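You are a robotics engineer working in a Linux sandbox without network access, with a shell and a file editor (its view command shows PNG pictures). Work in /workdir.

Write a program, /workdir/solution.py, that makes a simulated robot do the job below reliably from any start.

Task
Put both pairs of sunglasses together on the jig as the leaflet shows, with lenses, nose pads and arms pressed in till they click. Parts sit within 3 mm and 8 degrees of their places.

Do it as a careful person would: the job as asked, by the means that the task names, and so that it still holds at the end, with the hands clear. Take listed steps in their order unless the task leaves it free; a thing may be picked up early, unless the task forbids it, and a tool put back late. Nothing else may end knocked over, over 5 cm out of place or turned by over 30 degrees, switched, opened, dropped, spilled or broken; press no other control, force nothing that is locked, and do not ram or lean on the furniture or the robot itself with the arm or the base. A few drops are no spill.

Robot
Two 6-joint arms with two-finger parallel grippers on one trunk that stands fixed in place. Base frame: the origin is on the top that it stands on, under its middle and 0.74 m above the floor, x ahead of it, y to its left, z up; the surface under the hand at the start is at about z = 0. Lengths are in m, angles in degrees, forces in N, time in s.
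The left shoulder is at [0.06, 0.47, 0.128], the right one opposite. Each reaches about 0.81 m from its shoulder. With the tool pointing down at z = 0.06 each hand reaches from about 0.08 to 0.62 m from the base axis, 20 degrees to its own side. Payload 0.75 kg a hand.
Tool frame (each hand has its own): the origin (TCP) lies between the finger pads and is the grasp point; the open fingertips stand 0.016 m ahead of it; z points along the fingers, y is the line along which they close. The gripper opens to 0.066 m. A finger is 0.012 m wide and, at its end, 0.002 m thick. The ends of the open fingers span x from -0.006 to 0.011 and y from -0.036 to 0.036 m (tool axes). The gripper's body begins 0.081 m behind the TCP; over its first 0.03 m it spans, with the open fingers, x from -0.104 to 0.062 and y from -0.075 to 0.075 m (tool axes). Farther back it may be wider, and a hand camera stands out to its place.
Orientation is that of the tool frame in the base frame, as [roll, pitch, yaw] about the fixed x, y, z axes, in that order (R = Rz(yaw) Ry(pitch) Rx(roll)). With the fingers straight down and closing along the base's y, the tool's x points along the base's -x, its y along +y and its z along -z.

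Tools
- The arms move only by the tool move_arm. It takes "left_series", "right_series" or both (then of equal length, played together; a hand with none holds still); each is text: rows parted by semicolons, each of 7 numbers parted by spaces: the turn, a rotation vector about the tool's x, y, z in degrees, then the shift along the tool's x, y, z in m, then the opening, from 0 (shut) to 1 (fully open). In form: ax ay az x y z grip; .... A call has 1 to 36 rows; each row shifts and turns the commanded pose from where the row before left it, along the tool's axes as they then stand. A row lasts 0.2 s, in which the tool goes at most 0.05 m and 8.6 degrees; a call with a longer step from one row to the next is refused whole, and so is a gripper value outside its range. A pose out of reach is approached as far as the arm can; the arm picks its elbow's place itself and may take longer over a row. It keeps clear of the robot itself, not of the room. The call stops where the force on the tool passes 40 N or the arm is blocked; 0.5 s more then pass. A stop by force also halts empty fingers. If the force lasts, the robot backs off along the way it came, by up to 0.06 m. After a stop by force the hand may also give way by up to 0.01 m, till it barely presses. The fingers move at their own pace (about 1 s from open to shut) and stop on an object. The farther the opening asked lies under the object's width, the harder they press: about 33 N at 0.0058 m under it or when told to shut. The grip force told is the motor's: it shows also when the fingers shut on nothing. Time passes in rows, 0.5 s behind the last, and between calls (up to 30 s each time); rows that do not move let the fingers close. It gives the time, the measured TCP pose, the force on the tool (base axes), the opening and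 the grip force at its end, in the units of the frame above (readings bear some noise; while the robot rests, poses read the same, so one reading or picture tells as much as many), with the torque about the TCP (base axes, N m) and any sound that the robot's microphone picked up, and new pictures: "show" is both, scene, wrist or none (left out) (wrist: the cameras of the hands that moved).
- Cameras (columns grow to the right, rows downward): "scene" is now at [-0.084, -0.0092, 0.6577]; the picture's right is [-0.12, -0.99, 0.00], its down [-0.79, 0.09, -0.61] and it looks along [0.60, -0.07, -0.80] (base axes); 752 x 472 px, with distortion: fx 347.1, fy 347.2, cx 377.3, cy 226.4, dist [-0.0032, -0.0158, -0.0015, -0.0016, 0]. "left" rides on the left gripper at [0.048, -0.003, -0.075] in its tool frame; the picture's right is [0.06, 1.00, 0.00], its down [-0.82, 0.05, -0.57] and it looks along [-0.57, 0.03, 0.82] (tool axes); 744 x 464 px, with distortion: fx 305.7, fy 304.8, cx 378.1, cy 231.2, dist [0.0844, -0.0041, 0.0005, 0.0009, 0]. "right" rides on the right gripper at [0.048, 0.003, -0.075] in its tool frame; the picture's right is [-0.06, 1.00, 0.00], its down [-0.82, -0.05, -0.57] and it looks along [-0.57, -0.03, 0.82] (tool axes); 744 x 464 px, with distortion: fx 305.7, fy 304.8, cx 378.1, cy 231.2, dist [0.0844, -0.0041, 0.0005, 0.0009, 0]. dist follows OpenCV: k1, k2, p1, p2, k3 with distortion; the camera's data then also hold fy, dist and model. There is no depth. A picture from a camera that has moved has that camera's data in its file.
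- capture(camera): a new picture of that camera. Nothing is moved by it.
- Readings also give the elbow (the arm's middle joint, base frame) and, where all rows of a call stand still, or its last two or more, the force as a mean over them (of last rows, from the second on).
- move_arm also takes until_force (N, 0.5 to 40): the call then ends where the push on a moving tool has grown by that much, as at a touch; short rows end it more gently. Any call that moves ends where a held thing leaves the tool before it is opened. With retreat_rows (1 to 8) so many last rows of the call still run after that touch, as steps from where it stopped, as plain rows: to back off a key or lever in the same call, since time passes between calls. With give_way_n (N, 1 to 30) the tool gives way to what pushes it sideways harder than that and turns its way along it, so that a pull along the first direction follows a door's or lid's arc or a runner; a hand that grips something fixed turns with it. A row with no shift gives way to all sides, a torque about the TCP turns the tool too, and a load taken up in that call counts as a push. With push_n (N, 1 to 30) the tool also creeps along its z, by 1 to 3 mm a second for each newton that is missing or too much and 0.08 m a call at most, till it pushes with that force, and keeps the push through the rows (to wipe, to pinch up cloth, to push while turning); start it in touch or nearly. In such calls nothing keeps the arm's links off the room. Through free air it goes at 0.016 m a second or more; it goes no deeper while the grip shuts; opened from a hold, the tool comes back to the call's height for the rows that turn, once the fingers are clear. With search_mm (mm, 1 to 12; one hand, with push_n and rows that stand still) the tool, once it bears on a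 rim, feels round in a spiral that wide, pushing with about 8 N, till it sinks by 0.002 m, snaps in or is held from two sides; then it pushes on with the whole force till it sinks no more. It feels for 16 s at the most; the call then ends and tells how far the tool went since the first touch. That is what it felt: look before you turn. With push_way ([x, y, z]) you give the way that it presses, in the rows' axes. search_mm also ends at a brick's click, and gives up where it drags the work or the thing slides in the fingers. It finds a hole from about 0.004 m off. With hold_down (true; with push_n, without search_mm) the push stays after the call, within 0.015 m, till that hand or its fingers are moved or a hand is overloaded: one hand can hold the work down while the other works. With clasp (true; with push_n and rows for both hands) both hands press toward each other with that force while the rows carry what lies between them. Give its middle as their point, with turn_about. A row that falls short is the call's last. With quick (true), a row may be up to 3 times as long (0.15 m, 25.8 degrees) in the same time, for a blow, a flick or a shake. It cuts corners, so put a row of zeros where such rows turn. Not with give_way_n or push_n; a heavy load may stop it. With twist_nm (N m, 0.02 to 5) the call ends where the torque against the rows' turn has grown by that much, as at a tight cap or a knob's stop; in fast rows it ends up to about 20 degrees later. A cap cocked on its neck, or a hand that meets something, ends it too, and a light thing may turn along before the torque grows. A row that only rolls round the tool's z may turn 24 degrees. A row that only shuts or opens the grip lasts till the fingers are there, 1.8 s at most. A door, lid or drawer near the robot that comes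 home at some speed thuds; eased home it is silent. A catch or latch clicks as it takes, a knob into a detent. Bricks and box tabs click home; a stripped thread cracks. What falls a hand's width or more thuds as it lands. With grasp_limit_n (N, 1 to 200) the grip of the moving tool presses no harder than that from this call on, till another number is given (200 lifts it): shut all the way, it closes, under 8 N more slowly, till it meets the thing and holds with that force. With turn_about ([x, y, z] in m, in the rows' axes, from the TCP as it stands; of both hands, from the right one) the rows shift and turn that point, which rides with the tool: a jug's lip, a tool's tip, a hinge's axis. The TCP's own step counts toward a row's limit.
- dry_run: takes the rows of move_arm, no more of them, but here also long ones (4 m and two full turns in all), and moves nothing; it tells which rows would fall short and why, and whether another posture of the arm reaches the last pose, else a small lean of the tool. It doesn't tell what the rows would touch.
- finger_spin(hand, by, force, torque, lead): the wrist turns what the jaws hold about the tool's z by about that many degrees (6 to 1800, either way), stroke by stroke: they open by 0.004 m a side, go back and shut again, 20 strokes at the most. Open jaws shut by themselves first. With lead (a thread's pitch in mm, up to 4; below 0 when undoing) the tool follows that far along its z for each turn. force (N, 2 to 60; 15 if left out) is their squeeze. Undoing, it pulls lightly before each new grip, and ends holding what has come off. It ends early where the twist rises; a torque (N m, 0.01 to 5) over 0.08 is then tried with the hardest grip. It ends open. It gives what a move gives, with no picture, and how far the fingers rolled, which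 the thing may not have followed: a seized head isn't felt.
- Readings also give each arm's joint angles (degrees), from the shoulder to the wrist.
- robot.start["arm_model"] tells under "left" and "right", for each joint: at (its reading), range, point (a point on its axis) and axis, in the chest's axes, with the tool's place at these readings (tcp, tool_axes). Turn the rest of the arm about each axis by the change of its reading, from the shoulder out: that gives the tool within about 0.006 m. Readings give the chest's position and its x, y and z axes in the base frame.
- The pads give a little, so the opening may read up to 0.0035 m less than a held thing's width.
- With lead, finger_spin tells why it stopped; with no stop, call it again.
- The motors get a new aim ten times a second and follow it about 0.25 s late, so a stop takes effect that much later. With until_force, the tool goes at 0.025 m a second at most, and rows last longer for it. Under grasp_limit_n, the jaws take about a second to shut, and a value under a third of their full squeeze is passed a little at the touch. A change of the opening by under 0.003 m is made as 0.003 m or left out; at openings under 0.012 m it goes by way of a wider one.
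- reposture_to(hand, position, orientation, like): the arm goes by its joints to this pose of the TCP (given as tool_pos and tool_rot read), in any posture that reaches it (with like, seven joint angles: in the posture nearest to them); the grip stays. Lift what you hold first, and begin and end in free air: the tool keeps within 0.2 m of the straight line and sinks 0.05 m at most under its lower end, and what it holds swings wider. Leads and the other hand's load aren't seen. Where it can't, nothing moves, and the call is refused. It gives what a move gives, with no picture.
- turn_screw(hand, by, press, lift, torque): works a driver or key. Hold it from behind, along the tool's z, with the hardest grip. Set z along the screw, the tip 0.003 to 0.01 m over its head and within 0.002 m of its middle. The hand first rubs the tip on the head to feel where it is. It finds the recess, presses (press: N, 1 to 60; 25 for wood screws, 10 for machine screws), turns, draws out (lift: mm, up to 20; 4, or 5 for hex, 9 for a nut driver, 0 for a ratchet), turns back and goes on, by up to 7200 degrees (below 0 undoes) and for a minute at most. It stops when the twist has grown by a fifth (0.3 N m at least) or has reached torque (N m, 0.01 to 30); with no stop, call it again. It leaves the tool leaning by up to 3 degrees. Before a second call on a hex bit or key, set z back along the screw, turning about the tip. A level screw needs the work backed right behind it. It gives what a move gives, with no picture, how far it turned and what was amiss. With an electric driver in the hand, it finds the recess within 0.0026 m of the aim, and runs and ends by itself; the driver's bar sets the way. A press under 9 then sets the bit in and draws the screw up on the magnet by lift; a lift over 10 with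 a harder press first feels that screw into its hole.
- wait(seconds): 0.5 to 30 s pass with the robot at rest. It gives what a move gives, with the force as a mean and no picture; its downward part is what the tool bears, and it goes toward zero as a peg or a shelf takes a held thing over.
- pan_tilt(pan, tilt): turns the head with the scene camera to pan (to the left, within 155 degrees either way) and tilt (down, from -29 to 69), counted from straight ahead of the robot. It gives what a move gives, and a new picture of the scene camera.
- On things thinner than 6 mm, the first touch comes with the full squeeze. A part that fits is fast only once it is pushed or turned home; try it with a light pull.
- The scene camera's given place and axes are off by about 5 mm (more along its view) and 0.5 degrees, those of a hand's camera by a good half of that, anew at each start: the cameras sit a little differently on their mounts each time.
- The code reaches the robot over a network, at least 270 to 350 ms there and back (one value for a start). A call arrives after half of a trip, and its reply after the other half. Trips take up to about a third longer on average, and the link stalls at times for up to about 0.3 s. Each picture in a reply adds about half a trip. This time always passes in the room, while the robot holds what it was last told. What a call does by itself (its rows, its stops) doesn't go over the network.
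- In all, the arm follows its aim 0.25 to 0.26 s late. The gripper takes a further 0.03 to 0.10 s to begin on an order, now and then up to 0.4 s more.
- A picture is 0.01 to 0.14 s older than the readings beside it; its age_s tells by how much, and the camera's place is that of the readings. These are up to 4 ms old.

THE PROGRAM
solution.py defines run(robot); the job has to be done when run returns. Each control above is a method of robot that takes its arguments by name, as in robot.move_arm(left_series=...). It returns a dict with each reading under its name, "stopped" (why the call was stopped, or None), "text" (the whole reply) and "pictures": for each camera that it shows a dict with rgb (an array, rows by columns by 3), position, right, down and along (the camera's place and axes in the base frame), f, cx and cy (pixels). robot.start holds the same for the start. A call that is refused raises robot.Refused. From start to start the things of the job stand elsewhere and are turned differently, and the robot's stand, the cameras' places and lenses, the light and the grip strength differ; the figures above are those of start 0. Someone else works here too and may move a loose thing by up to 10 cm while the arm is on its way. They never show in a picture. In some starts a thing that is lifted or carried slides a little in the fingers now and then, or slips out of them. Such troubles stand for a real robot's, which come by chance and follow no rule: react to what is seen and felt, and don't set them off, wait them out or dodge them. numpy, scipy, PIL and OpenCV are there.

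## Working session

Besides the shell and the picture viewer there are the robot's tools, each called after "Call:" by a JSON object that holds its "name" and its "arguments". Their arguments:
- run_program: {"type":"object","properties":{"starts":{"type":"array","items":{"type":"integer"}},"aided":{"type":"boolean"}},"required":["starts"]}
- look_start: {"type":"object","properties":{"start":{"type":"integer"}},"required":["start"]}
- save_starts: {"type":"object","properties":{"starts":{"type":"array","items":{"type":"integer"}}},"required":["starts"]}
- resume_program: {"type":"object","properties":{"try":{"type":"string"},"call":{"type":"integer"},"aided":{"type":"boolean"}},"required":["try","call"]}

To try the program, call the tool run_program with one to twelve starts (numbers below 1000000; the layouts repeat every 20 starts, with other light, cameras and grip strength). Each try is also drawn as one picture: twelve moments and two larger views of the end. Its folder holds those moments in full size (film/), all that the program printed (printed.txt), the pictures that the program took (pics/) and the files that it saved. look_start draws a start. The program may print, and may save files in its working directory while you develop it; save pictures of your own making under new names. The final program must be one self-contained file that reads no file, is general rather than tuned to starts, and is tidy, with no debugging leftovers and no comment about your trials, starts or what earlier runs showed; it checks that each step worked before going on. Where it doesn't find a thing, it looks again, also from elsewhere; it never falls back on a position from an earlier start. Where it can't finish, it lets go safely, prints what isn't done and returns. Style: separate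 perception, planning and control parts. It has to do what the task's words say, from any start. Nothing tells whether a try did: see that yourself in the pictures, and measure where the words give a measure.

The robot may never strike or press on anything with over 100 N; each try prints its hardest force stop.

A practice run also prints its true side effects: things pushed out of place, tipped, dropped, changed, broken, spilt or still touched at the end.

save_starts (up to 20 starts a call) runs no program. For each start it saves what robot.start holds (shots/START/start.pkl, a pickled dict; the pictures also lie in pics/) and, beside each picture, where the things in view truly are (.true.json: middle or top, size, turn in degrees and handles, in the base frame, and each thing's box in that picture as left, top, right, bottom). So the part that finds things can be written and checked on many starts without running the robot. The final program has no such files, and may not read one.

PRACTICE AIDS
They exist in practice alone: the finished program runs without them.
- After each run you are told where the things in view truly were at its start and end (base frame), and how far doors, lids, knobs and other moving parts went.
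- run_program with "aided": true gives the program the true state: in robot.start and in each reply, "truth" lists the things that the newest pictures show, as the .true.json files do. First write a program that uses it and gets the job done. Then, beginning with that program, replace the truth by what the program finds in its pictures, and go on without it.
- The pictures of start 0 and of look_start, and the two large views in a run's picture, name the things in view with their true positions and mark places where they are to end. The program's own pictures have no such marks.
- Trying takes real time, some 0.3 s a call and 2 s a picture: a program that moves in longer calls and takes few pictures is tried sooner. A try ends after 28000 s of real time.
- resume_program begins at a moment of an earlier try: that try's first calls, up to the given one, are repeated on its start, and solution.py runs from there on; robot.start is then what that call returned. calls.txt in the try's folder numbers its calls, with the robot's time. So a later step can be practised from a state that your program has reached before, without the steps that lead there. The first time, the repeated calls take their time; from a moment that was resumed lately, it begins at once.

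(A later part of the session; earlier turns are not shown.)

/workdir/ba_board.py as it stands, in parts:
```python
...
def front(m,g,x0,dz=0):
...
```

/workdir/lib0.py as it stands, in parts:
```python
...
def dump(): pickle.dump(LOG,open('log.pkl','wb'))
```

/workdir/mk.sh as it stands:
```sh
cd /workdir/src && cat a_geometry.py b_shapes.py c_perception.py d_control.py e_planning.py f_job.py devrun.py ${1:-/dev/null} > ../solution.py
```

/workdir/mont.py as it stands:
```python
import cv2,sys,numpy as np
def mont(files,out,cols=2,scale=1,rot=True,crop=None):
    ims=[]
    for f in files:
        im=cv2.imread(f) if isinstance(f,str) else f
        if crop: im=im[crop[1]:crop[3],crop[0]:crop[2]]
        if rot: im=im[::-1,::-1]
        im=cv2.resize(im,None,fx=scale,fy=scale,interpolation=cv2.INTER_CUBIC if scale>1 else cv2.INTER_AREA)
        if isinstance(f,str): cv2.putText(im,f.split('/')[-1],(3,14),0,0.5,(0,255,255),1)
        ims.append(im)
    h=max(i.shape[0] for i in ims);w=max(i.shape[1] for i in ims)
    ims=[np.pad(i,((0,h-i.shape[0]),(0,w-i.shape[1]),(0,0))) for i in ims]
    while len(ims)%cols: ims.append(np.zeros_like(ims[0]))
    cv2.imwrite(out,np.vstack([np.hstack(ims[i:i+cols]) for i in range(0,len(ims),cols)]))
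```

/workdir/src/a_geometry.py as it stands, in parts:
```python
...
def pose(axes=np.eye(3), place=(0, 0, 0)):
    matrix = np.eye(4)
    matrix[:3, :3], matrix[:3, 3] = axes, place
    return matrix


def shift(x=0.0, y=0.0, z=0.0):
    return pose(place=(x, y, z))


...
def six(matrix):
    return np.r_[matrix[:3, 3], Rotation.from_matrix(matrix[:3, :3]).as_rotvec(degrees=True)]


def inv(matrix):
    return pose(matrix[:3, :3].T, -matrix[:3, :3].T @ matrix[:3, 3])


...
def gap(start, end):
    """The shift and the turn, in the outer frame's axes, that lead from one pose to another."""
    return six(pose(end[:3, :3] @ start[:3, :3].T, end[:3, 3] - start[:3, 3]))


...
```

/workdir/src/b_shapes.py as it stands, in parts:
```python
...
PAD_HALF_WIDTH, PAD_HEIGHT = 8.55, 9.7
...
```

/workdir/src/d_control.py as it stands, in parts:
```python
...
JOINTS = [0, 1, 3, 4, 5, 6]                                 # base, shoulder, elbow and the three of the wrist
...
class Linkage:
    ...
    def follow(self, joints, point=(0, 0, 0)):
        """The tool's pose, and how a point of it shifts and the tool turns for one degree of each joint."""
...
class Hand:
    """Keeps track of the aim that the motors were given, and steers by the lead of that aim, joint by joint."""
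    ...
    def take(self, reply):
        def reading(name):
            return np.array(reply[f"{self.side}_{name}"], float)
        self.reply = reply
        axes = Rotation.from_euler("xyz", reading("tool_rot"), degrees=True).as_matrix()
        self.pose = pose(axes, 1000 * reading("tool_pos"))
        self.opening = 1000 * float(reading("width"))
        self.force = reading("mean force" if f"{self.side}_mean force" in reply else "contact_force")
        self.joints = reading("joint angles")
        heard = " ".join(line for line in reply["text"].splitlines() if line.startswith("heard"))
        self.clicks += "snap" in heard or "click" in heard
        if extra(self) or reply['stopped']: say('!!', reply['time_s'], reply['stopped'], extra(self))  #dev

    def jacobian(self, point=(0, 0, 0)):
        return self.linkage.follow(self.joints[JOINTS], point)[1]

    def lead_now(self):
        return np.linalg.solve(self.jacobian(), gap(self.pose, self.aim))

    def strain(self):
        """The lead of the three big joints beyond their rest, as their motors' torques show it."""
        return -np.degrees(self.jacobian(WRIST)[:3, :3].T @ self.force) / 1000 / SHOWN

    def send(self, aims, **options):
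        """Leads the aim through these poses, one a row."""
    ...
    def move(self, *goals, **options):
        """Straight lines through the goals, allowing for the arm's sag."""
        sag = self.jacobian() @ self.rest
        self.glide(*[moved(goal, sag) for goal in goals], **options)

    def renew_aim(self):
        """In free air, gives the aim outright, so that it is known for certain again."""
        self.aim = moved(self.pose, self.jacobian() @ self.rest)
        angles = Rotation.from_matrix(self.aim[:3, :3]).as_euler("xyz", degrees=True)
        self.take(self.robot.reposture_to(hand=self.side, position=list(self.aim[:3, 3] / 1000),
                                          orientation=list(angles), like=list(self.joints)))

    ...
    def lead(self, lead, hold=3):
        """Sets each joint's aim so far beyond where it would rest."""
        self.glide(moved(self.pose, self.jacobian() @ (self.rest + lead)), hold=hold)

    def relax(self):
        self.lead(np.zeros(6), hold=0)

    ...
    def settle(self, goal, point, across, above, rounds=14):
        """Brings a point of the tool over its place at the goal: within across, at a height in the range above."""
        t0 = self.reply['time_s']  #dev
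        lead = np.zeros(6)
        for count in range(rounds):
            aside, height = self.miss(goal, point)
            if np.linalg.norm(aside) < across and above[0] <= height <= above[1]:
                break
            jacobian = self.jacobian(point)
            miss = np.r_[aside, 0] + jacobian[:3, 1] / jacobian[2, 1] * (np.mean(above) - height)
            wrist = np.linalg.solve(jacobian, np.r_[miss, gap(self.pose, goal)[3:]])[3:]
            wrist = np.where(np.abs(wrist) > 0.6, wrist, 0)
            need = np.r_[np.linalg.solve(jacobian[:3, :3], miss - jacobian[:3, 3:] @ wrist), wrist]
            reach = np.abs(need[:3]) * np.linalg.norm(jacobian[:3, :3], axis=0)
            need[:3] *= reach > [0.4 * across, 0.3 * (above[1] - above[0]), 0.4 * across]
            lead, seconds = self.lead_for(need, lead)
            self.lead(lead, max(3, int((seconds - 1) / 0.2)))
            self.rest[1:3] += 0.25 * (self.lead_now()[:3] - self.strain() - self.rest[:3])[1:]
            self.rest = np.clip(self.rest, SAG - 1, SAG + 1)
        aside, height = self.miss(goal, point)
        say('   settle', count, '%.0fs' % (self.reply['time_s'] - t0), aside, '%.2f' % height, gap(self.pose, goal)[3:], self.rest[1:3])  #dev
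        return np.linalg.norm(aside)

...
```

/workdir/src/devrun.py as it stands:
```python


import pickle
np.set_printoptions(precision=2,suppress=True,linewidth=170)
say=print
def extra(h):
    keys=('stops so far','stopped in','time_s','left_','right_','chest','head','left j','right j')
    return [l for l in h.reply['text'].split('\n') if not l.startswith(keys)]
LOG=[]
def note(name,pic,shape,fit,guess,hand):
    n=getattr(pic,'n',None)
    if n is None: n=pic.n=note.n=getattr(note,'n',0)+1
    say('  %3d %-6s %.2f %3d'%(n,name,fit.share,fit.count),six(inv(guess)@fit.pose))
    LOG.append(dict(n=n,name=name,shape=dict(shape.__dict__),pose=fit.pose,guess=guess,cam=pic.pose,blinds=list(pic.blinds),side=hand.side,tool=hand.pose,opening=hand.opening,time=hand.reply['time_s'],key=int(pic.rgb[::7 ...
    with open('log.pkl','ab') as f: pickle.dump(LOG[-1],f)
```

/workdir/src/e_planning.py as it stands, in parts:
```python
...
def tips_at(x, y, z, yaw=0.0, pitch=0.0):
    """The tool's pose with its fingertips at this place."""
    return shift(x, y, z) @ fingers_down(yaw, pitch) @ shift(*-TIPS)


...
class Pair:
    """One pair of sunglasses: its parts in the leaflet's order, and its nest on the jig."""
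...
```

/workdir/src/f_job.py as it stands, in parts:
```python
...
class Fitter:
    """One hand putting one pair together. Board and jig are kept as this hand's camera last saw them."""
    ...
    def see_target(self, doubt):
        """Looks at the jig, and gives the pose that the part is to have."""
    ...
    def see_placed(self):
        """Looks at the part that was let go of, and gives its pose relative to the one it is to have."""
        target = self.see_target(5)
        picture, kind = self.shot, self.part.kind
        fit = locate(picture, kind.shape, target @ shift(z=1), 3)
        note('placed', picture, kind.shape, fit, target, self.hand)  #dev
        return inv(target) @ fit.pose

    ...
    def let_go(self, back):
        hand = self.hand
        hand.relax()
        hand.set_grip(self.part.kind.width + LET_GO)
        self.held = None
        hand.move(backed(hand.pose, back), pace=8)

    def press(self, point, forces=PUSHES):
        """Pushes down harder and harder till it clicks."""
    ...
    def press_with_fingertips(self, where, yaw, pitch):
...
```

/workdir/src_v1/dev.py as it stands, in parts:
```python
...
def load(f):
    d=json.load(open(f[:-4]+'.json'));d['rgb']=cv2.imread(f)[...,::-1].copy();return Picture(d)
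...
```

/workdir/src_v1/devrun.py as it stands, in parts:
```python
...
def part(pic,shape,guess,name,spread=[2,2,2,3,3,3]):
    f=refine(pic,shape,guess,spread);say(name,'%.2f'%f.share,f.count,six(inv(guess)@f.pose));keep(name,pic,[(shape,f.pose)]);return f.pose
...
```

```bash
cd /workdir/src; cat >> devrun.py <<'EOF'
def trace(h):
    if hasattr(h,'aim'):
        with open('trace.pkl','ab') as f: pickle.dump(dict(t=h.reply['time_s'],side=h.side,aim=h.aim,pose=h.pose,joints=h.joints,force=h.force,moment=h.reply[h.side+'_moment'],rest=h.rest.copy(),lead=h.lead_now(),strain=h.strain(),opening=h.opening),f)
def truth(r,name):
    return [(t.get('name'),np.round(1000*np.array(t.get('middle',t.get('centre',t.get('top',[0,0,0])))),1)) for t in r.get('truth',[]) if name in t.get('name','')]
def restore(robot,run,n,index,held=False,rest=None):
    import glob
    L=[]
    with open(glob.glob(f'/workdir/runs/{run}*')[0]+'/log.pkl','rb') as f:
        while 1:
            try: L.append(pickle.load(f))
            except EOFError: break
    L=[e for e in L if e['n']<=n];side=L[-1]['side']
    last=lambda name:[e for e in L if e['name']==name and e['side']==side][-1]
    h=Hand(robot,side);h.mount=inv(L[-1]['tool'])@L[-1]['cam']
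    pairs=[Pair("tortoiseshell",130,1),Pair("coral",220,-1)];parts=pairs[0].parts+pairs[1].parts
    for p in parts[:index]: p.state='mounted'
    F=Fitter(h,pairs[index//6],pairs,last('board')['pose'],last('jig')['pose']);F.part=parts[index]
    if index%6: F.front=inv(F.jig)@last('front')['pose']
    if held: e=last('held');F.held=inv(e['tool'])@e['pose'];F.part.state='held';h.grip=0
    if rest is not None: h.rest[1:3]=rest
    h.renew_aim()
    return F
EOF
python - <<'EOF'
s=open('d_control.py').read()
s=s.replace("""        if extra(self) or reply['stopped']:""","""        trace(self)  #dev
        if extra(self) or reply['stopped']:""")
s=s.replace("""            self.lead(lead, max(3, int((seconds - 1) / 0.2)))
""","""            j0 = self.joints[JOINTS]  #dev
            self.lead(lead, max(3, int((seconds - 1) / 0.2)))
            if VERBOSE: say('      ', aside, '%.2f' % height, 'need', need, 'lead', lead, '%.1f' % seconds, 'went', np.linalg.solve(jacobian, gap(p0, self.pose)) if 0 else self.joints[JOINTS] - j0, self.strain())  #dev
""")
open('d_control.py','w').write(s)
EOF
echo "VERBOSE=0" >> devrun.py
cat > exp.py <<'EOF'
VERBOSE=1
def run(robot):
    F=restore(robot,'026',37,3,True,[-.4,.2]);h=F.hand
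    tool=lambda t,z:t@shift(z=z)@inv(F.held)
    t=F.see_target(6);h.move(tool(t,9),pace=8);h.settle(tool(t,5.5),F.held[:3,3],1.0,(.5,3),rounds=5)
    t=F.see_target(3);h.settle(tool(t,5.5),F.held[:3,3],.4,(0,1.5));F.target=t
    t=F.see_target(3);say('rel',six(inv(t)@h.pose@F.held),truth(h.reply,'orange'))
    F.press(F.held[:3,3],(3,3))
    t=F.see_target(3);say('rel',six(inv(t)@h.pose@F.held),truth(h.reply,'orange'))
    F.let_go(25);F.see_placed();say(truth(h.reply,'orange'));F.target=t=F.jig@F.front@shift(*F.part.on_front)
    say(F.press_with_fingertips(t@shift(z=PAD_HEIGHT+2),0,5));F.see_placed();say(truth(h.reply,'orange'))
EOF
cd ..; sh mk.sh exp.py; python -c "
import pickle,json;print(json.load(open('shots/0/pics/000_scene.true.json')) if 0 else '')"; ls shots/0 shots/0/pics; head -c 600 shots/0/pics/*scene.true.json
```

```text
shots/0:
pics
start.pkl

shots/0/pics:
000_left.json
000_left.png
000_left.true.json
000_right.json
000_right.png
000_right.true.json
000_scene.json
000_scene.png
000_scene.true.json
{"time_s": 0.0, "things": [{"name": "tortoiseshell sunglasses front", "centre": [0.232, 0.282, 0.026], "size": [0.141, 0.055, 0.011], "yaw": -88.0, "tilt": 0, "foot_top_z": [0.02, 0.031], "box": [167, 293, 244, 326]}, {"name": "coral sunglasses front", "centre": [0.239, -0.307, 0.026], "size": [0.141, 0.055, 0.011], "yaw": -98.0, "tilt": 0, "foot_top_z": [0.02, 0.031], "box": [464, 263, 533, 289]}, {"name": "green lens", "centre": [0.293, 0.334, 0.023], "size": [0.046, 0.046, 0.003], "yaw": -88.0, "tilt": 0, "foot_top_z": [0.022, 0.025], "box": [172, 273, 197, 294]}, {"name": "green lens", "ce
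```

Call:
{"name": "resume_program", "arguments": {"try": "026_start0", "call": 215, "aided": true}}

```text
start 0: the program ran to its end; ended at 495 s after 36 calls; force stops 0; side effects: none; picture: runs/027_start0/film.png
truly, at the start (base frame, m): tortoiseshell sunglasses front middle [0.232, 0.282, 0.026], turned -88.0 degrees; coral sunglasses front middle [0.239, -0.307, 0.026], turned -98.0 degrees; green lens middle [0.293, 0.334, 0.023], turned -88.0 degrees; green lens middle [0.297, 0.234, 0.023], turned -88.0 degrees; orange nose pad middle [0.294, 0.284, 0.025], turned -88.0 degrees; tortoiseshell sunglasses arm middle [0.338, 0.32, 0.08], turned -88.0 degrees; tortoiseshell sunglasses arm middle [0.34, 0.25, 0.08], turned -88.0 degrees; blue lens middle [0.308, -0.266, 0.023], turned -98.0 degrees; blue lens middle [0.294, -0.365, 0.023], turned -98.0 degrees; white nose pad middle [0.301, -0.316, 0.025], turned -98.0 degrees; coral sunglasses arm middle [0.35, -0.288, 0.08], turned -98.0 degrees; coral sunglasses arm middle [0.34, -0.357, 0.08], turned -98.0 degrees; sunglasses jig middle [0.35, 0.0, 0.018], turned -90.0 degrees; tortoiseshell parts board middle [0.287, 0.284, 0.022], turned -88.0 degrees; leaflet middle [0.556, -0.084, 0.133], turned -85.0 degrees; coral parts board middle [0.293, -0.315, 0.022], turned -98.0 degrees
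truly, at the end (base frame, m): tortoiseshell sunglasses front middle [0.349, 0.086, 0.036], turned -90.0 degrees; coral sunglasses front middle [0.239, -0.307, 0.026], turned -98.0 degrees; green lens middle [0.349, 0.119, 0.034], turned 76.0 degrees; green lens middle [0.349, 0.052, 0.034], turned 104.0 degrees; orange nose pad middle [0.354, 0.086, 0.041], turned -91.0 degrees; tortoiseshell sunglasses arm middle [0.336, 0.322, 0.08], turned -88.0 degrees; tortoiseshell sunglasses arm middle [0.338, 0.254, 0.08], turned -88.0 degrees; blue lens middle [0.308, -0.266, 0.023], turned -98.0 degrees; blue lens middle [0.294, -0.365, 0.023], turned -98.0 degrees; white nose pad middle [0.301, -0.316, 0.025], turned -98.0 degrees; coral sunglasses arm middle [0.35, -0.288, 0.08], turned -98.0 degrees; coral sunglasses arm middle [0.34, -0.357, 0.08], turned -98.0 degrees; sunglasses jig middle [0.35, 0.0, 0.018], turned -90.0 degrees; tortoiseshell parts board middle [0.285, 0.286, 0.022], turned -88.0 degrees; leaflet middle [0.556, -0.084, 0.133], turned -85.0 degrees; coral parts board middle [0.293, -0.315, 0.022], turned -98.0 degrees
    0.    0.  ] lead [-0.51  0.   -0.61  0.    0.    0.  ] 0.0 went [-0.3  0.  -0.1  0.   0.   0.1] [-0.08 -0.02 -0.27]
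       [-0.23 -1.28] -0.81 need [ 0.1  -0.08 -0.18  0.    0.    0.  ] lead [ 0.22 -0.42 -0.51  0.    0.    0.  ] 0.0 went [ 0.1  0.  -0.3  0.2  0.3  0. ] [ 0.1  -0.21 -0.71]
       [ 0.41 -0.2 ] 0.78 need [-0.13 -0.3   0.51  0.   -0.84  0.  ] lead [-0.26 -1.23  0.84  0.   -1.02  0.  ] 0.0 went [-0.1 -0.1  0.5  0.1 -0.7  0. ] [-0.13 -1.24  0.43]
       [ 1.16 -0.23] -0.73 need [ 0.12 -0.   -0.07 -0.65  0.    0.  ] lead [ 0.24  0.   -0.36 -0.8   0.    0.  ] 0.0 went [ 0.1 -0.1  0.  -0.5 -0.1  0. ] [0.03 0.   0.03]
   settle 7 12s [0.14 0.03] 0.09 [-0.21 -0.1   0.31] [-0.84 -0.27]
    3 held   1.00  47 [ 0.03 -0.01 -0.02 -0.06 -0.12 -0.02]
    3 jig    0.79 477 [-0.09  0.02  0.15  0.04  0.02  0.05]
    3 front  0.80 399 [-0.05  0.03  0.05 -0.03  0.15 -0.02]
rel [ 0.06 -0.17  5.49  0.1   0.   -0.39] [('orange nose pad', array([354.,  86.,  46.]))]
   push 3 [-0.3   0.54  3.85] [-0.64  1.67  3.88] [ 0.34  0.17 -0.35]
   push 3 [-0.17  0.44  3.65] [ 0.21 -0.12  4.64] [ 0.33  0.07 -0.35]
    4 held   0.94  44 [ 0.15 -0.04 -0.13 -0.02 -0.16  0.02]
    4 jig    0.71 386 [ 0.2  -0.26  0.02 -0.01 -0.15  0.03]
    4 front  0.76 351 [-0.05  0.04  0.04 -0.05  0.13 -0.09]
rel [ 0.13  0.32  2.11  0.39  0.2  -0.31] [('orange nose pad', array([354.,  86.,  43.]))]
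    5 jig    0.75 454 [ 0.19  0.35 -0.18 -0.1  -0.18 -0.05]
    5 front  0.79 379 [-0.1   0.06  0.06 -0.03  0.18 -0.1 ]
    5 placed 1.00  87 [ 0.45  0.29  1.48  0.09  0.51 -0.45]
[('orange nose pad', array([355.,  86.,  42.]))]
       [ 0.8  -2.89] 5.69 need [ 0.13  0.79 -0.59  0.    0.    0.  ] lead [ 0.25  1.28 -0.92  0.    0.    0.  ] 0.0 went [ 0.   1.  -0.5  0.2  0.1 -0.4] [ 0.02  0.56 -0.66]
       [ 0.14 -0.81] 0.21 need [ 0.   -0.12 -0.16  0.    0.    0.  ] lead [ 0.   -0.42 -0.49  0.    0.    0.  ] 0.0 went [ 0.   0.   0.   0.  -0.1  0. ] [ 0.01 -0.46  0.14]
   settle 2 3s [-0.39 -0.22] 0.50 [-0.14 -0.06  0.25] [-0.89 -0.35]
   push 4 [-0.25  0.55 11.59] [-1.51  1.52  3.45] 
   push 8 [-0.22  0.08 11.31] [ 0.4  -1.82 10.47] 
   push 12 [-0.52  0.21 11.21] [-0.61 -0.55 11.97] 
!! 489.0 None ['heard: snap']
   push 16 [-0.67  0.29 10.11] [-0.53  0.87 14.23] 
True
    6 jig    0.75 422 [-1.6   0.98 -0.36 -0.16  0.25 -0.23]
    6 front  0.77 341 [-0.04 -0.01  0.06  0.04  0.24 -0.05]
    6 placed 1.00  87 [ 0.19 -0.   -0.01  0.4   0.59 -0.85]
[('orange nose pad', array([354.,  86.,  41.]))]
```

```bash
cd /workdir; head -32 runs/027_start0/printed.txt | cut -c1-200; cat >> off.py <<'EOF'

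def traceof(run):
    d=glob.glob(f'/workdir/runs/{run}*')[0];L=[]
    with open(d+'/trace.pkl','rb') as f:
        while 1:
            try: L.append(pickle.load(f))
            except EOFError: break
    return L
EOF
python -c "
from off import *
for e in traceof('027')[:24]:
    j=e['joints'][[0,1,3,4,5,6]]
    print(e['t'],j,'lead',e['lead'],'str',e['strain'],e['moment'],e['pose'][:3,3])
"
```

```text
    1 held   0.94  44 [-0.07  0.01 -0.    0.19  0.27 -0.08]
    1 jig    0.79 554 [ 0.03 -0.18  0.01 -0.02 -0.1  -0.02]
    1 front  0.83 450 [-0.1   0.02  0.09 -0.    0.3  -0.03]
       [ 3.19 -1.68] 3.92 need [-0.24  0.69 -0.68  0.    0.    0.  ] lead [-0.37  1.18 -1.01  0.    0.    0.  ] 0.0 went [-0.1  0.8 -0.4  0.   0.2  0. ] [-0.27  1.84  0.11]
       [ 2.05 -1.69] -1.28 need [-0.12 -0.   -0.54  0.    0.    0.  ] lead [-0.37  0.   -0.87  0.    0.    0.  ] 0.0 went [-0.2  0.1  0.   0.   0.   0.1] [ 0.01  0.2  -0.51]
       [ 0.37 -2.39] -1.18 need [ 0.1  -0.   -0.43  0.    0.    0.  ] lead [ 0.23  0.   -0.76  0.    0.    0.  ] 0.0 went [ 0.   0.  -0.2  0.1 -0.1  0.1] [ 0.07 -0.01 -0.39]
       [ 0.43 -1.08] -0.59 need [ 0.   -0.14 -0.23  0.    0.    0.  ] lead [ 0.   -0.42 -0.56  0.    0.    0.  ] 0.0 went [ 0.   0.  -0.1  0.2  0.2 -0.1] [ 0.1  -0.47 -0.7 ]
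       [ 0.81 -1.  ] -0.09 need [-0.12 -0.38  0.27  0.   -0.76  0.  ] lead [-0.24 -1.31  0.6   0.   -0.94  0.  ] 0.0 went [-0.1 -0.2  0.2  0.3 -0.4 -0.1] [-0.12 -1.26  0.39]
   settle 4 8s [ 1.17 -0.77] 0.09 [-0.12 -0.67 -0.34] [-0.77 -0.07]
    2 held   0.98  46 [ 0.05 -0.   -0.    0.03 -0.07 -0.09]
    2 jig    0.78 466 [-0.39 -0.4  -0.18  0.03  0.12 -0.01]
    2 front  0.81 398 [-0.07  0.02  0.07 -0.03  0.2  -0.02]
       [ 0.86 -1.42] 0.37 need [ 0.23  0.19 -0.21 -0.68  0.    0.  ] lead [ 0.35  0.42 -0.54 -0.83  0.    0.  ] 0.0 went [ 0.2  0.   0.1 -0.5  0.   0. ] [ 0.04  0.49 -0.36]
       [ 0.5 -1.3] 1.09 need [ 0.02  0.21 -0.27  0.    0.    0.  ] lead [ 0.26  0.7  -0.6   0.    0.    0.  ] 0.0 went [ 0.2  0.3 -0.1 -0.2  0.   0.1] [ 0.07  0.67 -0.27]
       [ 1.72 -0.28] -0.91 need [-0.16 -0.   -0.27  0.    0.    0.  ] lead [-0.29  0.   -0.6   0.    0.    0.  ] 0.0 went [ 0.   0.   0.   0.2  0.1 -0.2] [ 0.13 -0.03 -0.5 ]
       [ 2.05 -0.08] -0.91 need [-0.21 -0.   -0.28  0.    0.    0.  ] lead [-0.51  0.   -0.61  0.    0.    0.  ] 0.0 went [-0.3  0.  -0.1  0.   0.   0.1] [-0.08 -0.02 -0.27]
       [-0.23 -1.28] -0.81 need [ 0.1  -0.08 -0.18  0.    0.    0.  ] lead [ 0.22 -0.42 -0.51  0.    0.    0.  ] 0.0 went [ 0.1  0.  -0.3  0.2  0.3  0. ] [ 0.1  -0.21 -0.71]
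       [ 0.41 -0.2 ] 0.78 need [-0.13 -0.3   0.51  0.   -0.84  0.  ] lead [-0.26 -1.23  0.84  0.   -1.02  0.  ] 0.0 went [-0.1 -0.1  0.5  0.1 -0.7  0. ] [-0.13 -1.24  0.43]
       [ 1.16 -0.23] -0.73 need [ 0.12 -0.   -0.07 -0.65  0.    0.  ] lead [ 0.24  0.   -0.36 -0.8   0.    0.  ] 0.0 went [ 0.1 -0.1  0.  -0.5 -0.1  0. ] [0.03 0.   0.03]
   settle 7 12s [0.14 0.03] 0.09 [-0.21 -0.1   0.31] [-0.84 -0.27]
    3 held   1.00  47 [ 0.03 -0.01 -0.02 -0.06 -0.12 -0.02]
    3 jig    0.79 477 [-0.09  0.02  0.15  0.04  0.02  0.05]
    3 front  0.80 399 [-0.05  0.03  0.05 -0.03  0.15 -0.02]
rel [ 0.06 -0.17  5.49  0.1   0.   -0.39] [('orange nose pad', array([354.,  86.,  46.]))]
   push 3 [-0.3   0.54  3.85] [-0.64  1.67  3.88] [ 0.34  0.17 -0.35]
   push 3 [-0.17  0.44  3.65] [ 0.21 -0.12  4.64] [ 0.33  0.07 -0.35]
    4 held   0.94  44 [ 0.15 -0.04 -0.13 -0.02 -0.16  0.02]
    4 jig    0.71 386 [ 0.2  -0.26  0.02 -0.01 -0.15  0.03]
    4 front  0.76 351 [-0.05  0.04  0.04 -0.05  0.13 -0.09]
rel [ 0.13  0.32  2.11  0.39  0.2  -0.31] [('orange nose pad', array([354.,  86.,  43.]))]
    5 jig    0.75 454 [ 0.19  0.35 -0.18 -0.1  -0.18 -0.05]
    5 front  0.79 379 [-0.1   0.06  0.06 -0.03  0.18 -0.1 ]
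438.5 [ 61.8  22.2  92.5 -27.8  58.5  72.9] lead [ 0.01 -0.44 -0.17 -0.01  0.06 -0.05] str [-0.12  0.46 -0.05] [-0.11, -0.07, -0.12] [353.6  90.9  77.4]
439.8 [ 61.8  22.2  92.5 -27.8  58.5  72.9] lead [-0.02 -0.49 -0.15  0.04 -0.01 -0.11] str [ 0.02  0.46 -0.07] [-0.12, -0.09, -0.05] [353.5  91.   77.1]
441.9 [ 61.2  23.3  93.3 -28.6  56.1  73.6] lead [-0.23 -0.09 -0.16 -0.09 -0.27  0.11] str [-0.2   0.56  0.57] [0.11, 0.07, 0.06] [359.   90.8  65.7]
443.5 [ 61.1  24.1  92.9 -28.6  56.3  73.6] lead [-0.26  0.01 -0.59  0.01 -0.09 -0.02] str [-0.27  1.84  0.11] [-0.11, -0.05, -0.1] [359.8  91.4  60.5]
445.2 [ 60.9  24.2  92.9 -28.6  56.3  73.7] lead [-0.15 -0.83 -0.75 -0.04 -0.03 -0.1 ] str [ 0.01  0.2  -0.51] [0.1, -0.02, -0.01] [361.5  92.1  60.6]
446.8 [ 60.9  24.2  92.7 -28.5  56.2  73.8] lead [ 0.2  -0.82 -0.69 -0.14  0.1   0.03] str [ 0.07 -0.01 -0.39] [0.1, -0.03, 0.01] [361.5  90.8  61.2]
448.4 [ 60.9  24.2  92.6 -28.3  56.4  73.7] lead [-0.03 -1.27 -0.52 -0.12 -0.26  0.1 ] str [ 0.1  -0.47 -0.7 ] [-0.12, -0.08, -0.08] [361.2  90.6  61.7]
450.0 [ 60.8  24.   92.8 -28.   56.   73.6] lead [-0.15 -1.9   0.27 -0.26 -0.49  0.03] str [-0.12 -1.26  0.39] [0.13, 0.0, 0.06] [360.9  90.5  61.9]
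451.3 [ 60.8  23.9  92.8 -28.   56.   73.6] lead [-0.14 -1.85  0.22 -0.26 -0.48  0.04] str [-0.14 -1.13  0.49] [0.12, -0.03, 0.02] [360.9  90.7  62. ]
453.6 [ 61.   23.9  92.9 -28.5  56.   73.6] lead [ 0.24 -0.35 -0.56 -0.44 -0.09  0.13] str [ 0.04  0.49 -0.36] [-0.03, 0.06, 0.04] [361.2  90.4  62.7]
455.2 [ 61.2  24.2  92.8 -28.7  56.   73.7] lead [ 0.   -0.35 -0.71  0.18 -0.04 -0.18] str [ 0.07  0.67 -0.27] [-0.05, -0.08, -0.04] [359.8  89.6  60.7]
456.9 [ 61.2  24.2  92.8 -28.5  56.1  73.5] lead [-0.3  -0.87 -0.73 -0.13 -0.06  0.09] str [ 0.13 -0.03 -0.5 ] [-0.14, -0.01, -0.05] [359.5  89.4  60.7]
458.5 [ 60.9  24.2  92.7 -28.5  56.1  73.6] lead [-0.18 -0.88 -0.72 -0.05  0.02 -0.02] str [-0.08 -0.02 -0.27] [0.14, 0.0, 0.03] [361.8  90.6  60.8]
460.1 [ 61.   24.2  92.4 -28.3  56.4  73.6] lead [ 0.11 -1.25 -0.46 -0.13 -0.28  0.01] str [ 0.1  -0.21 -0.71] [-0.08, -0.04, -0.11] [361.3  89.3  62.4]
461.7 [ 60.9  24.1  92.9 -28.2  55.7  73.6] lead [-0.18 -1.98  0.22 -0.25 -0.4   0.01] str [-0.13 -1.24  0.43] [0.14, -0.02, 0.04] [360.5  89.7  60.9]
463.3 [ 61.   24.   92.9 -28.7  55.6  73.6] lead [ 0.16 -0.79 -0.6  -0.2   0.2  -0.1 ] str [0.03 0.   0.03] [0.03, -0.03, -0.02] [361.4  89.3  61.7]
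464.6 [ 61.   24.1  92.9 -28.7  55.6  73.6] lead [ 0.15 -0.8  -0.56 -0.21  0.17 -0.09] str [ 0.11  0.02 -0.23] [-0.02, -0.04, -0.06] [361.4  89.2  61.8]
466.9 [ 61.   24.3  92.9 -28.6  55.7  73.6] lead [ 0.07 -0.22 -0.19  0.    0.04  0.13] str [0.08 1.37 0.57] [0.0, 0.03, 0.05] [361.3  89.9  60. ]
468.5 [ 61.   24.3  92.9 -28.7  55.6  73.6] lead [-0.02 -0.09 -0.16  0.24  0.08 -0.12] str [0.04 1.46 0.9 ] [0.11, 0.05, 0.09] [361.4  89.8  59.8]
469.7 [ 61.   24.4  92.9 -28.7  55.5  73.6] lead [-0.02 -0.31 -0.01  0.18  0.03 -0.11] str [0.2  0.68 0.69] [0.07, 0.02, 0.1] [361.5  89.5  58.6]
471.4 [ 60.9  24.4  92.9 -28.6  55.5  73.6] lead [ 0.   -0.86 -0.31  0.02  0.05 -0.03] str [ 0.25 -0.11 -0.15] [0.11, -0.01, 0.0] [361.5  89.6  58.3]
472.8 [ 60.9  24.4  92.9 -28.4  55.5  73.5] lead [ 0.05 -0.81 -0.4  -0.26  0.2   0.07] str [-0.02  0.12 -0.13] [0.06, -0.05, -0.02] [361.   89.5  57.9]
474.4 [ 62.   22.9  92.9 -27.6  58.5  73.1] lead [ 0.16 -1.93 -0.84  0.07  0.21 -0.22] str [ 0.45 -1.23 -0.7 ] [-0.11, -0.11, -0.07] [349.9  92.2  68.9]
475.6 [ 62.   22.9  92.9 -27.6  58.6  73.1] lead [ 0.17 -1.86 -0.83  0.02  0.25 -0.16] str [-0.02 -1.34 -0.66] [-0.1, -0.09, -0.08] [349.9  92.   69.4]
```

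```bash
cd /workdir/src; cat > exp.py <<'EOF'
def run(robot):
    h=Hand(robot,'left');h.move(tips_at(360,90,110,0,24));h.relax();h.send([h.aim]*10)
    q0=h.joints[JOINTS].copy();p0=h.pose;f0=h.linkage.follow(q0)[0];J=h.jacobian()
    aim=lambda d:p0@inv(f0)@h.linkage.follow(q0+d)[0]
    rng=np.random.default_rng(0);rest=np.r_[0,-.8,-.2,0,0,0];d=rest.copy()
    for rows in (1,5,1):
        say('rows',rows)
        for k in range(14):
            n=rest+np.r_[rng.uniform(-1,1,3)*[.3,.8,.7],0,0,0]
            if k==7: n=d
            path=[aim(d+(n-d)*(i+1)/rows) for i in range(rows)];h.send(path+path[-1:]*3);d=n
            J=h.jacobian();tau=np.degrees(J[:3].T@h.force)/1000+J[3:].T@h.reply['left_moment']
            say(d,'q',np.linalg.solve(J,gap(p0,h.pose)),h.joints[JOINTS][3:],'tau',tau)
    for j in (3,4,5):
        say('joint',j)
        for v in (.15,.3,.45,.6,.75,.9,.75,.6,.45,.3,.15,0,-.15,-.3,0):
            n=rest.copy();n[j]=v;h.send([aim(n)]*1);h.send([h.aim]*2)
            J=h.jacobian();tau=np.degrees(J[:3].T@h.force)/1000+J[3:].T@h.reply['left_moment']
            say(v,'q',np.linalg.solve(J,gap(p0,h.pose)),'tau',tau)
EOF
cd ..; sh mk.sh exp.py
```

```text
(no output)
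```

Call:
{"name": "run_program", "arguments": {"starts": [0]}}

```text
start 0: the program ran to its end; ended at 187 s after 135 calls; force stops 0; side effects: none; picture: runs/028_start0/film.png
truly, at the start (base frame, m): tortoiseshell sunglasses front middle [0.232, 0.282, 0.026], turned -88.0 degrees; coral sunglasses front middle [0.239, -0.307, 0.026], turned -98.0 degrees; green lens middle [0.293, 0.334, 0.023], turned -88.0 degrees; green lens middle [0.297, 0.234, 0.023], turned -88.0 degrees; orange nose pad middle [0.294, 0.284, 0.025], turned -88.0 degrees; tortoiseshell sunglasses arm middle [0.338, 0.32, 0.08], turned -88.0 degrees; tortoiseshell sunglasses arm middle [0.34, 0.25, 0.08], turned -88.0 degrees; blue lens middle [0.308, -0.266, 0.023], turned -98.0 degrees; blue lens middle [0.294, -0.365, 0.023], turned -98.0 degrees; white nose pad middle [0.301, -0.316, 0.025], turned -98.0 degrees; coral sunglasses arm middle [0.35, -0.288, 0.08], turned -98.0 degrees; coral sunglasses arm middle [0.34, -0.357, 0.08], turned -98.0 degrees; sunglasses jig middle [0.35, 0.0, 0.018], turned -90.0 degrees; tortoiseshell parts board middle [0.287, 0.284, 0.022], turned -88.0 degrees; leaflet middle [0.556, -0.084, 0.133], turned -85.0 degrees; coral parts board middle [0.293, -0.315, 0.022], turned -98.0 degrees
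truly, at the end (base frame, m): tortoiseshell sunglasses front middle [0.232, 0.282, 0.026], turned -88.0 degrees; coral sunglasses front middle [0.239, -0.307, 0.026], turned -98.0 degrees; green lens middle [0.293, 0.334, 0.023], turned -88.0 degrees; green lens middle [0.297, 0.234, 0.023], turned -88.0 degrees; orange nose pad middle [0.294, 0.284, 0.025], turned -88.0 degrees; tortoiseshell sunglasses arm middle [0.338, 0.32, 0.08], turned -88.0 degrees; tortoiseshell sunglasses arm middle [0.34, 0.25, 0.08], turned -88.0 degrees; blue lens middle [0.308, -0.266, 0.023], turned -98.0 degrees; blue lens middle [0.294, -0.365, 0.023], turned -98.0 degrees; white nose pad middle [0.301, -0.316, 0.025], turned -98.0 degrees; coral sunglasses arm middle [0.35, -0.288, 0.08], turned -98.0 degrees; coral sunglasses arm middle [0.34, -0.357, 0.08], turned -98.0 degrees; sunglasses jig middle [0.35, 0.0, 0.018], turned -90.0 degrees; tortoiseshell parts board middle [0.287, 0.284, 0.022], turned -88.0 degrees; leaflet middle [0.556, -0.084, 0.133], turned -85.0 degrees; coral parts board middle [0.293, -0.315, 0.022], turned -98.0 degrees
8 -0.31 -0.22 -0.22  0.43  0.01] tau [ 0.14 -0.22 -1.07 -0.07 -0.63  0.03]
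0.45 q [-0.08 -0.35 -0.15 -0.23  0.4   0.03] tau [ 0.22 -0.04 -0.89 -0.06 -0.57  0.01]
0.6 q [-0.04 -0.38 -0.11 -0.22  0.96 -0.12] tau [-0.2  -0.06  0.13 -0.02  0.21  0.  ]
0.75 q [-0.01 -0.38 -0.1  -0.33  0.93 -0.04] tau [-0.05 -0.14 -0.32 -0.03 -0.07  0.01]
0.9 q [-0.05 -0.4   0.02 -0.29  0.67  0.03] tau [ 0.34 -0.68 -1.73 -0.18 -0.93  0.  ]
0.75 q [-0.05 -0.42  0.07 -0.29  0.65  0.05] tau [ 0.23 -0.12 -0.77 -0.04 -0.5   0.01]
0.6 q [-0.04 -0.43  0.07 -0.29  0.66  0.05] tau [-0.17  0.08 -0.1  -0.   -0.13  0.03]
0.45 q [-0.04 -0.42  0.01 -0.28  0.7   0.02] tau [-0.27  0.54  1.25  0.17  0.57 -0.03]
0.3 q [-0.04 -0.43 -0.06 -0.3   0.88  0.  ] tau [-0.45  0.58  1.59  0.14  0.8  -0.01]
0.15 q [-0.05 -0.39 -0.12 -0.26  0.49 -0.21] tau [-0.13  0.06  0.28 -0.04  0.27  0.  ]
0 q [-0.06 -0.44 -0.07 -0.22  0.39 -0.24] tau [-0.09  0.06  0.21 -0.11  0.23 -0.05]
-0.15 q [-0.07 -0.38 -0.17 -0.23  0.47 -0.17] tau [-0.17  0.44  0.87  0.    0.45 -0.03]
-0.3 q [-0.08 -0.39 -0.19 -0.26  0.31 -0.08] tau [-0.12  0.34  0.6   0.03  0.37 -0.03]
0 q [-0.11 -0.43 -0.15 -0.22  0.2  -0.13] tau [-0.21  0.33  0.4   0.09  0.16  0.03]
joint 5
0.15 q [-0.11 -0.43 -0.17 -0.22  0.22 -0.13] tau [-0.07  0.36  0.32  0.09  0.07  0.01]
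0.3 q [-0.1  -0.41 -0.2  -0.23  0.27 -0.03] tau [ 0.09  0.07 -0.14  0.05 -0.14 -0.01]
0.45 q [-0.11 -0.44 -0.18 -0.27  0.37  0.61] tau [-0.27  0.23  0.34  0.01  0.07 -0.  ]
0.6 q [-0.06 -0.43 -0.16 -0.41  0.37  0.81] tau [-0.01 -0.21 -0.45 -0.03 -0.2   0.  ]
0.75 q [-0.06 -0.45 -0.11 -0.42  0.35  0.83] tau [ 0.1  -0.17 -0.45  0.01 -0.26  0.  ]
0.9 q [-0.06 -0.45 -0.08 -0.41  0.31  1.01] tau [ 0.18 -0.41 -0.84 -0.03 -0.34  0.01]
0.75 q [-0.03 -0.4  -0.14 -0.46  0.43  1.06] tau [ 0.15 -0.4  -0.69 -0.06 -0.27 -0.01]
0.6 q [-0.02 -0.42 -0.09 -0.46  0.41  1.08] tau [ 0.13 -0.16 -0.5  -0.01 -0.25  0.01]
0.45 q [-0.06 -0.44 -0.06 -0.37  0.15  0.92] tau [ 0.21 -0.15 -0.9  -0.04 -0.5   0.02]
0.3 q [-0.05 -0.44 -0.02 -0.38  0.12  0.95] tau [ 0.09 -0.17 -0.79 -0.07 -0.4   0.03]
0.15 q [-0.04 -0.46  0.03 -0.39  0.09  0.97] tau [-0.08 -0.25 -0.65 -0.08 -0.28  0.05]
0 q [-0.05 -0.5  -0.02 -0.23  0.43  0.04] tau [-0.26  0.27  0.37  0.07  0.27  0.05]
-0.15 q [-0.02 -0.49  0.   -0.35  0.38  0.13] tau [-0.1   0.1   0.23  0.07  0.22  0.03]
-0.3 q [-0.03 -0.47 -0.05 -0.34  0.41  0.11] tau [-0.11  0.33  0.35  0.07  0.21  0.02]
0 q [-0.02 -0.46 -0.07 -0.34  0.42  0.12] tau [-0.15  0.03  0.11 -0.02  0.13  0.  ]
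```

```bash
cd /workdir; head -62 runs/028_start0/printed.txt | cut -c1-200
```

```text
rows 1
[ 0.08 -1.17 -0.84  0.    0.    0.  ] q [ 0.06  0.03 -0.25 -0.29  0.15  0.37] [-24.8  63.1  70.8] tau [-0.43  2.11  1.71  0.21  0.29  0.01]
[-0.29 -0.3   0.38  0.    0.    0.  ] q [-0.21 -0.03  0.21 -0.31 -0.08  0.1 ] [-24.9  62.9  70.6] tau [ 0.46 -0.51 -1.19 -0.16 -0.65 -0.05]
[ 0.06 -0.43 -0.14  0.    0.    0.  ] q [-0.06 -0.05  0.13 -0.28  0.29  0.19] [-24.9  63.3  70.7] tau [-0.44  0.88  1.84  0.23  0.87 -0.  ]
[ 0.26 -0.29 -0.9   0.    0.    0.  ] q [-0.01 -0.07 -0.36 -0.35  0.3  -0.1 ] [-24.8  63.3  70.3] tau [-0.64  0.89  1.78  0.17  0.96  0.04]
[ 0.21 -1.55  0.12  0.    0.    0.  ] q [-0.03 -0.1  -0.31 -0.35  0.28 -0.11] [-24.9  63.3  70.3] tau [ 0.39  0.32 -2.04 -0.13 -1.64  0.06]
[-0.19 -0.22 -0.14  0.    0.    0.  ] q [-0.12 -0.05 -0.25 -0.22  0.38 -0.03] [-24.8  63.3  70.5] tau [ 0.21 -0.23 -0.62 -0.1  -0.26 -0.03]
[-0.12 -0.92 -0.86  0.    0.    0.  ] q [-0.11 -0.1  -0.3  -0.25  0.3   0.05] [-24.8  63.4  70.5] tau [-0.15  1.15  1.21  0.15  0.47 -0.02]
[-0.12 -0.92 -0.86  0.    0.    0.  ] q [-0.12 -0.09 -0.44 -0.18  0.31 -0.04] [-24.7  63.3  70.5] tau [ 0.11  1.02  0.89  0.17  0.27 -0.01]
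[ 0.07 -0.99  0.5   0.    0.    0.  ] q [-0.12 -0.11 -0.27 -0.22  0.5   0.03] [-24.7  63.5  70.6] tau [ 0.32 -0.31 -1.58 -0.16 -1.08  0.  ]
[ 0.29 -0.5   0.01  0.    0.    0.  ] q [ 0.07 -0.12 -0.06 -0.32  0.18  0.32] [-24.8  63.1  70.8] tau [-0.   -0.33 -0.93 -0.11 -0.4   0.  ]
[ 0.11 -0.98 -0.71  0.    0.    0.  ] q [ 0.05 -0.15 -0.06 -0.29  0.13 -0.08] [-24.8  63.1  70.4] tau [-0.39  1.83  1.85  0.29  0.51  0.04]
[ 0.13 -0.76 -0.47  0.    0.    0.  ] q [ 0.03 -0.18 -0.08 -0.26  0.12 -0.22] [-24.8  63.2  70.3] tau [-0.26  1.02  1.01  0.01  0.26 -0.03]
[-0.01 -0.18  0.41  0.    0.    0.  ] q [-0.01 -0.17  0.44 -0.26 -0.04  0.12] [-24.8  63.   70.6] tau [ 0.15 -0.57 -0.78 -0.09 -0.4   0.02]
[-0.09 -0.69 -0.45  0.    0.    0.  ] q [-0.   -0.21  0.38 -0.37  0.08  0.05] [-24.8  63.1  70.5] tau [-0.15  1.06  1.29  0.27  0.47  0.02]
rows 5
[ 0.06 -1.06 -0.35  0.    0.    0.  ] q [ 0.01 -0.2  -0.03 -0.37  0.35 -0.01] [-24.9  63.4  70.5] tau [-0.16  0.95  0.9   0.18  0.13  0.01]
[ 0.23 -1.24 -0.03  0.    0.    0.  ] q [ 0.05 -0.24 -0.08 -0.33  0.39  0.08] [-24.9  63.4  70.6] tau [-0.09  1.06  0.36  0.1  -0.21  0.02]
[-0.25 -0.27  0.2   0.    0.    0.  ] q [-0.13 -0.18 -0.1  -0.37  0.15  0.12] [-24.9  63.1  70.7] tau [ 0.19 -1.03 -1.09 -0.18 -0.24 -0.03]
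[-0.16 -0.2  -0.82  0.    0.    0.  ] q [-0.13 -0.17 -0.41 -0.33  0.46  0.09] [-24.8  63.5  70.5] tau [-0.47  0.49  2.07  0.13  1.35 -0.01]
[-0.1  -1.36 -0.27  0.    0.    0.  ] q [-0.14 -0.18 -0.47 -0.29  0.47  0.12] [-24.8  63.5  70.6] tau [ 0.17  0.38 -0.66  0.01 -0.6   0.  ]
[ 0.18 -1.23 -0.83  0.    0.    0.  ] q [-0.06 -0.25 -0.47 -0.34  0.4   0.1 ] [-24.9  63.3  70.7] tau [-0.34  1.23  0.17 -0.06 -0.25  0.03]
[-0.06 -1.28 -0.77  0.    0.    0.  ] q [-0.08 -0.28 -0.46 -0.31  0.04 -0.03] [-24.9  63.   70.5] tau [ 0.42  0.71 -0.85 -0.02 -0.79 -0.  ]
[-0.06 -1.28 -0.77  0.    0.    0.  ] q [-0.08 -0.38 -0.35 -0.38 -0.09  0.  ] [-24.9  63.   70.5] tau [ 0.3   0.82 -0.63  0.   -0.68  0.02]
[-0.18 -0.09 -0.39  0.    0.    0.  ] q [-0.1  -0.35 -0.37 -0.29 -0.04  0.04] [-24.8  62.9  70.5] tau [ 0.22 -1.09 -1.05 -0.14 -0.24 -0.01]
[-0.24 -0.59  0.4   0.    0.    0.  ] q [-0.12 -0.31  0.14 -0.27  0.04  0.23] [-24.9  62.9  70.8] tau [ 0.15 -0.53 -1.04 -0.16 -0.58  0.01]
[-0.04 -0.07 -0.2   0.    0.    0.  ] q [-0.11 -0.32  0.19 -0.32  0.1   0.27] [-24.8  63.1  70.8] tau [-0.33 -0.08  1.19  0.09  0.84  0.01]
[-0.04 -0.61  0.49  0.    0.    0.  ] q [-0.14 -0.32  0.32 -0.26  0.05  0.17] [-24.8  63.1  70.7] tau [ 0.25 -0.66 -1.39 -0.23 -0.73 -0.01]
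[ 0.27 -0.86  0.16  0.    0.    0.  ] q [ 0.17 -0.28  0.3  -0.33  0.52 -0.05] [-24.8  63.5  70.4] tau [-0.25  0.9   1.02  0.12  0.3   0.05]
[-0.   -0.75  0.2   0.    0.    0.  ] q [ 0.09 -0.36  0.38 -0.21  0.21 -0.19] [-24.8  63.3  70.4] tau [ 0.43  0.01 -0.93 -0.06 -0.6   0.  ]
rows 1
[-0.05 -0.42  0.1   0.    0.    0.  ] q [ 0.05 -0.32  0.35 -0.3   0.4  -0.08] [-24.8  63.4  70.4] tau [ 0.22 -0.24 -0.29 -0.01 -0.2  -0.02]
[ 0.26 -1.42  0.12  0.    0.    0.  ] q [ 0.05 -0.32  0.31 -0.26  0.37  0.16] [-24.8  63.4  70.7] tau [ 0.16  0.8  -0.18  0.05 -0.46 -0.01]
[ 0.26 -0.05 -0.88  0.    0.    0.  ] q [ 0.08 -0.35  0.14 -0.39  0.08  0.17] [-24.9  63.   70.7] tau [-0.65  0.76  2.08  0.26  1.25  0.06]
[ 0.22 -0.03  0.44  0.    0.    0.  ] q [ 0.02 -0.18  0.25 -0.36  0.22  0.12] [-24.9  63.3  70.7] tau [-0.02 -0.78 -0.65 -0.19 -0.06 -0.01]
[-0.21 -0.04  0.35  0.    0.    0.  ] q [-0.14 -0.11  0.18 -0.28  0.29 -0.25] [-24.9  63.3  70.3] tau [ 0.27 -0.7  -0.82 -0.14 -0.19 -0.03]
[ 0.19 -0.83 -0.57  0.    0.    0.  ] q [-0.01 -0.15  0.2  -0.22  0.2   0.11] [-24.7  63.2  70.6] tau [-0.43  1.15  1.36  0.15  0.51  0.01]
[ 0.18 -0.12 -0.53  0.    0.    0.  ] q [ 0.02 -0.09  0.06 -0.24  0.07  0.12] [-24.7  63.   70.5] tau [-0.3   0.11  0.87  0.09  0.59  0.03]
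[ 0.18 -0.12 -0.53  0.    0.    0.  ] q [ 0.   -0.11  0.07 -0.2  -0.03  0.08] [-24.8  63.   70.5] tau [-0.25  0.3   1.07  0.12  0.61 -0.01]
[-0.28 -0.43 -0.04  0.    0.    0.  ] q [-0.24 -0.1   0.05 -0.23  0.06  0.05] [-24.7  63.   70.5] tau [ 0.26 -0.21 -0.3  -0.04 -0.17 -0.04]
[-0.28 -0.45 -0.88  0.    0.    0.  ] q [-0.27 -0.07 -0.07 -0.22  0.17  0.08] [-24.8  63.1  70.6] tau [-0.33  0.89  1.44  0.26  0.72  0.05]
[ 0.15 -0.78  0.4   0.    0.    0.  ] q [ 0.03 -0.14  0.03 -0.33  0.38  0.04] [-24.8  63.4  70.5] tau [ 0.12 -0.2  -0.94 -0.2  -0.67 -0.  ]
[-0.26 -0.25 -0.81  0.    0.    0.  ] q [-0.16 -0.13 -0.13 -0.12  0.38 -0.27] [-24.7  63.4  70.2] tau [-0.22  0.76  1.69  0.21  0.95 -0.01]
[-0.09 -0.91  0.45  0.    0.    0.  ] q [-0.15 -0.18  0.24 -0.21  0.14 -0.02] [-24.7  63.2  70.5] tau [ 0.27 -0.37 -1.76 -0.2  -1.    0.03]
[ 0.04 -1.19 -0.56  0.    0.    0.  ] q [-0.14 -0.15 -0.03 -0.26  0.31  0.1 ] [-24.7  63.3  70.6] tau [-0.21  1.31  1.11  0.11  0.16 -0.01]
joint 3
0.15 q [-0.17 -0.22 -0.04 -0.14  0.14  0.08] tau [ 0.33  0.04 -0.97 -0.03 -0.76  0.  ]
0.3 q [-0.05 -0.22 -0.01 -0.17  0.15  0.22] tau [ 0.11 -0.02 -0.53 -0.01 -0.35  0.04]
0.45 q [-0.05 -0.26  0.03 -0.15  0.11  0.12] tau [ 0.11  0.04 -0.51  0.01 -0.39  0.02]
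0.6 q [-0.07 -0.27 -0.02  0.33  0.17  0.05] tau [-0.09  0.5   0.26 -0.1  -0.05 -0.04]
0.75 q [-0.07 -0.27 -0.03  0.33  0.19  0.04] tau [ 0.07  0.35 -0.34 -0.08 -0.33  0.01]
0.9 q [-0.07 -0.28 -0.04  0.34  0.21  0.04] tau [-0.18  0.67  0.64 -0.04  0.17 -0.04]
0.75 q [-0.06 -0.26 -0.09  0.32  0.27  0.13] tau [-0.21  0.5   0.43 -0.06  0.07 -0.01]
0.6 q [-0.08 -0.32 -0.02  0.36  0.16  0.1 ] tau [-0.03  0.59  0.46 -0.01  0.05 -0.04]
0.45 q [-0.07 -0.29 -0.08  0.35  0.25  0.01] tau [-0.29  0.55  0.72  0.06  0.22  0.01]
0.3 q [-0.09 -0.28 -0.14  0.34  0.33  0.07] tau [-0.07  0.53  0.67  0.13  0.18 -0.01]
0.15 q [-0.1  -0.27 -0.17  0.35  0.34  0.05] tau [ 0.03  0.3  -0.12  0.03 -0.25  0.02]
0 q [-0.06 -0.33 -0.04 -0.26  0.29  0.11] tau [-0.28  0.32  0.59  0.09  0.24  0.02]
-0.15 q [-0.06 -0.31 -0.1  -0.25  0.33  0.09] tau [-0.17  0.34  0.43  0.11  0.1   0.04]
-0.3 q [-0.05 -0.31 -0.16 -0.24  0.39  0.06] tau [ 0.07  0.07  0.11  0.1  -0.06  0.  ]
0 q [-0.08 -0.29 -0.26 -0.22  0.44  0.  ] tau [-0.07  0.23  0.26  0.09  0.04  0.03]
joint 4
```

```bash
cd /workdir/src; cat > exp.py <<'EOF'
def run(robot):
    h=Hand(robot,'left');h.move(tips_at(360,90,110,0,24));h.relax();h.send([h.aim]*10)
    q0=h.joints[JOINTS].copy();p0=h.pose;f0=h.linkage.follow(q0)[0];J=h.jacobian()
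    aim=lambda d:p0@inv(f0)@h.linkage.follow(q0+d)[0]
    rest=np.r_[0,-.8,-.2,0,0,0]
    for j in (4,5,3):
        say('joint',j)
        for v in np.r_[np.arange(0,2,.1),np.arange(2,-.1,-.1)]:
            n=rest.copy();n[j]=v;a=aim(n);h.send([a]*4)
            say('%.1f'%v,h.joints[JOINTS]-q0,gap(p0,h.pose),gap(p0,h.aim),h.force)
    for j in (0,):
        say('x',j)
        for v in np.r_[np.arange(0,3,.2),np.arange(3,-.1,-.2)]:
            a=shift(x=v)@aim(rest);h.send([a]*4)
            say('%.1f'%v,h.joints[JOINTS]-q0,gap(p0,h.pose),gap(p0,h.aim),h.force)
EOF
cd ..; sh mk.sh exp.py
```

```text
(no output)
```

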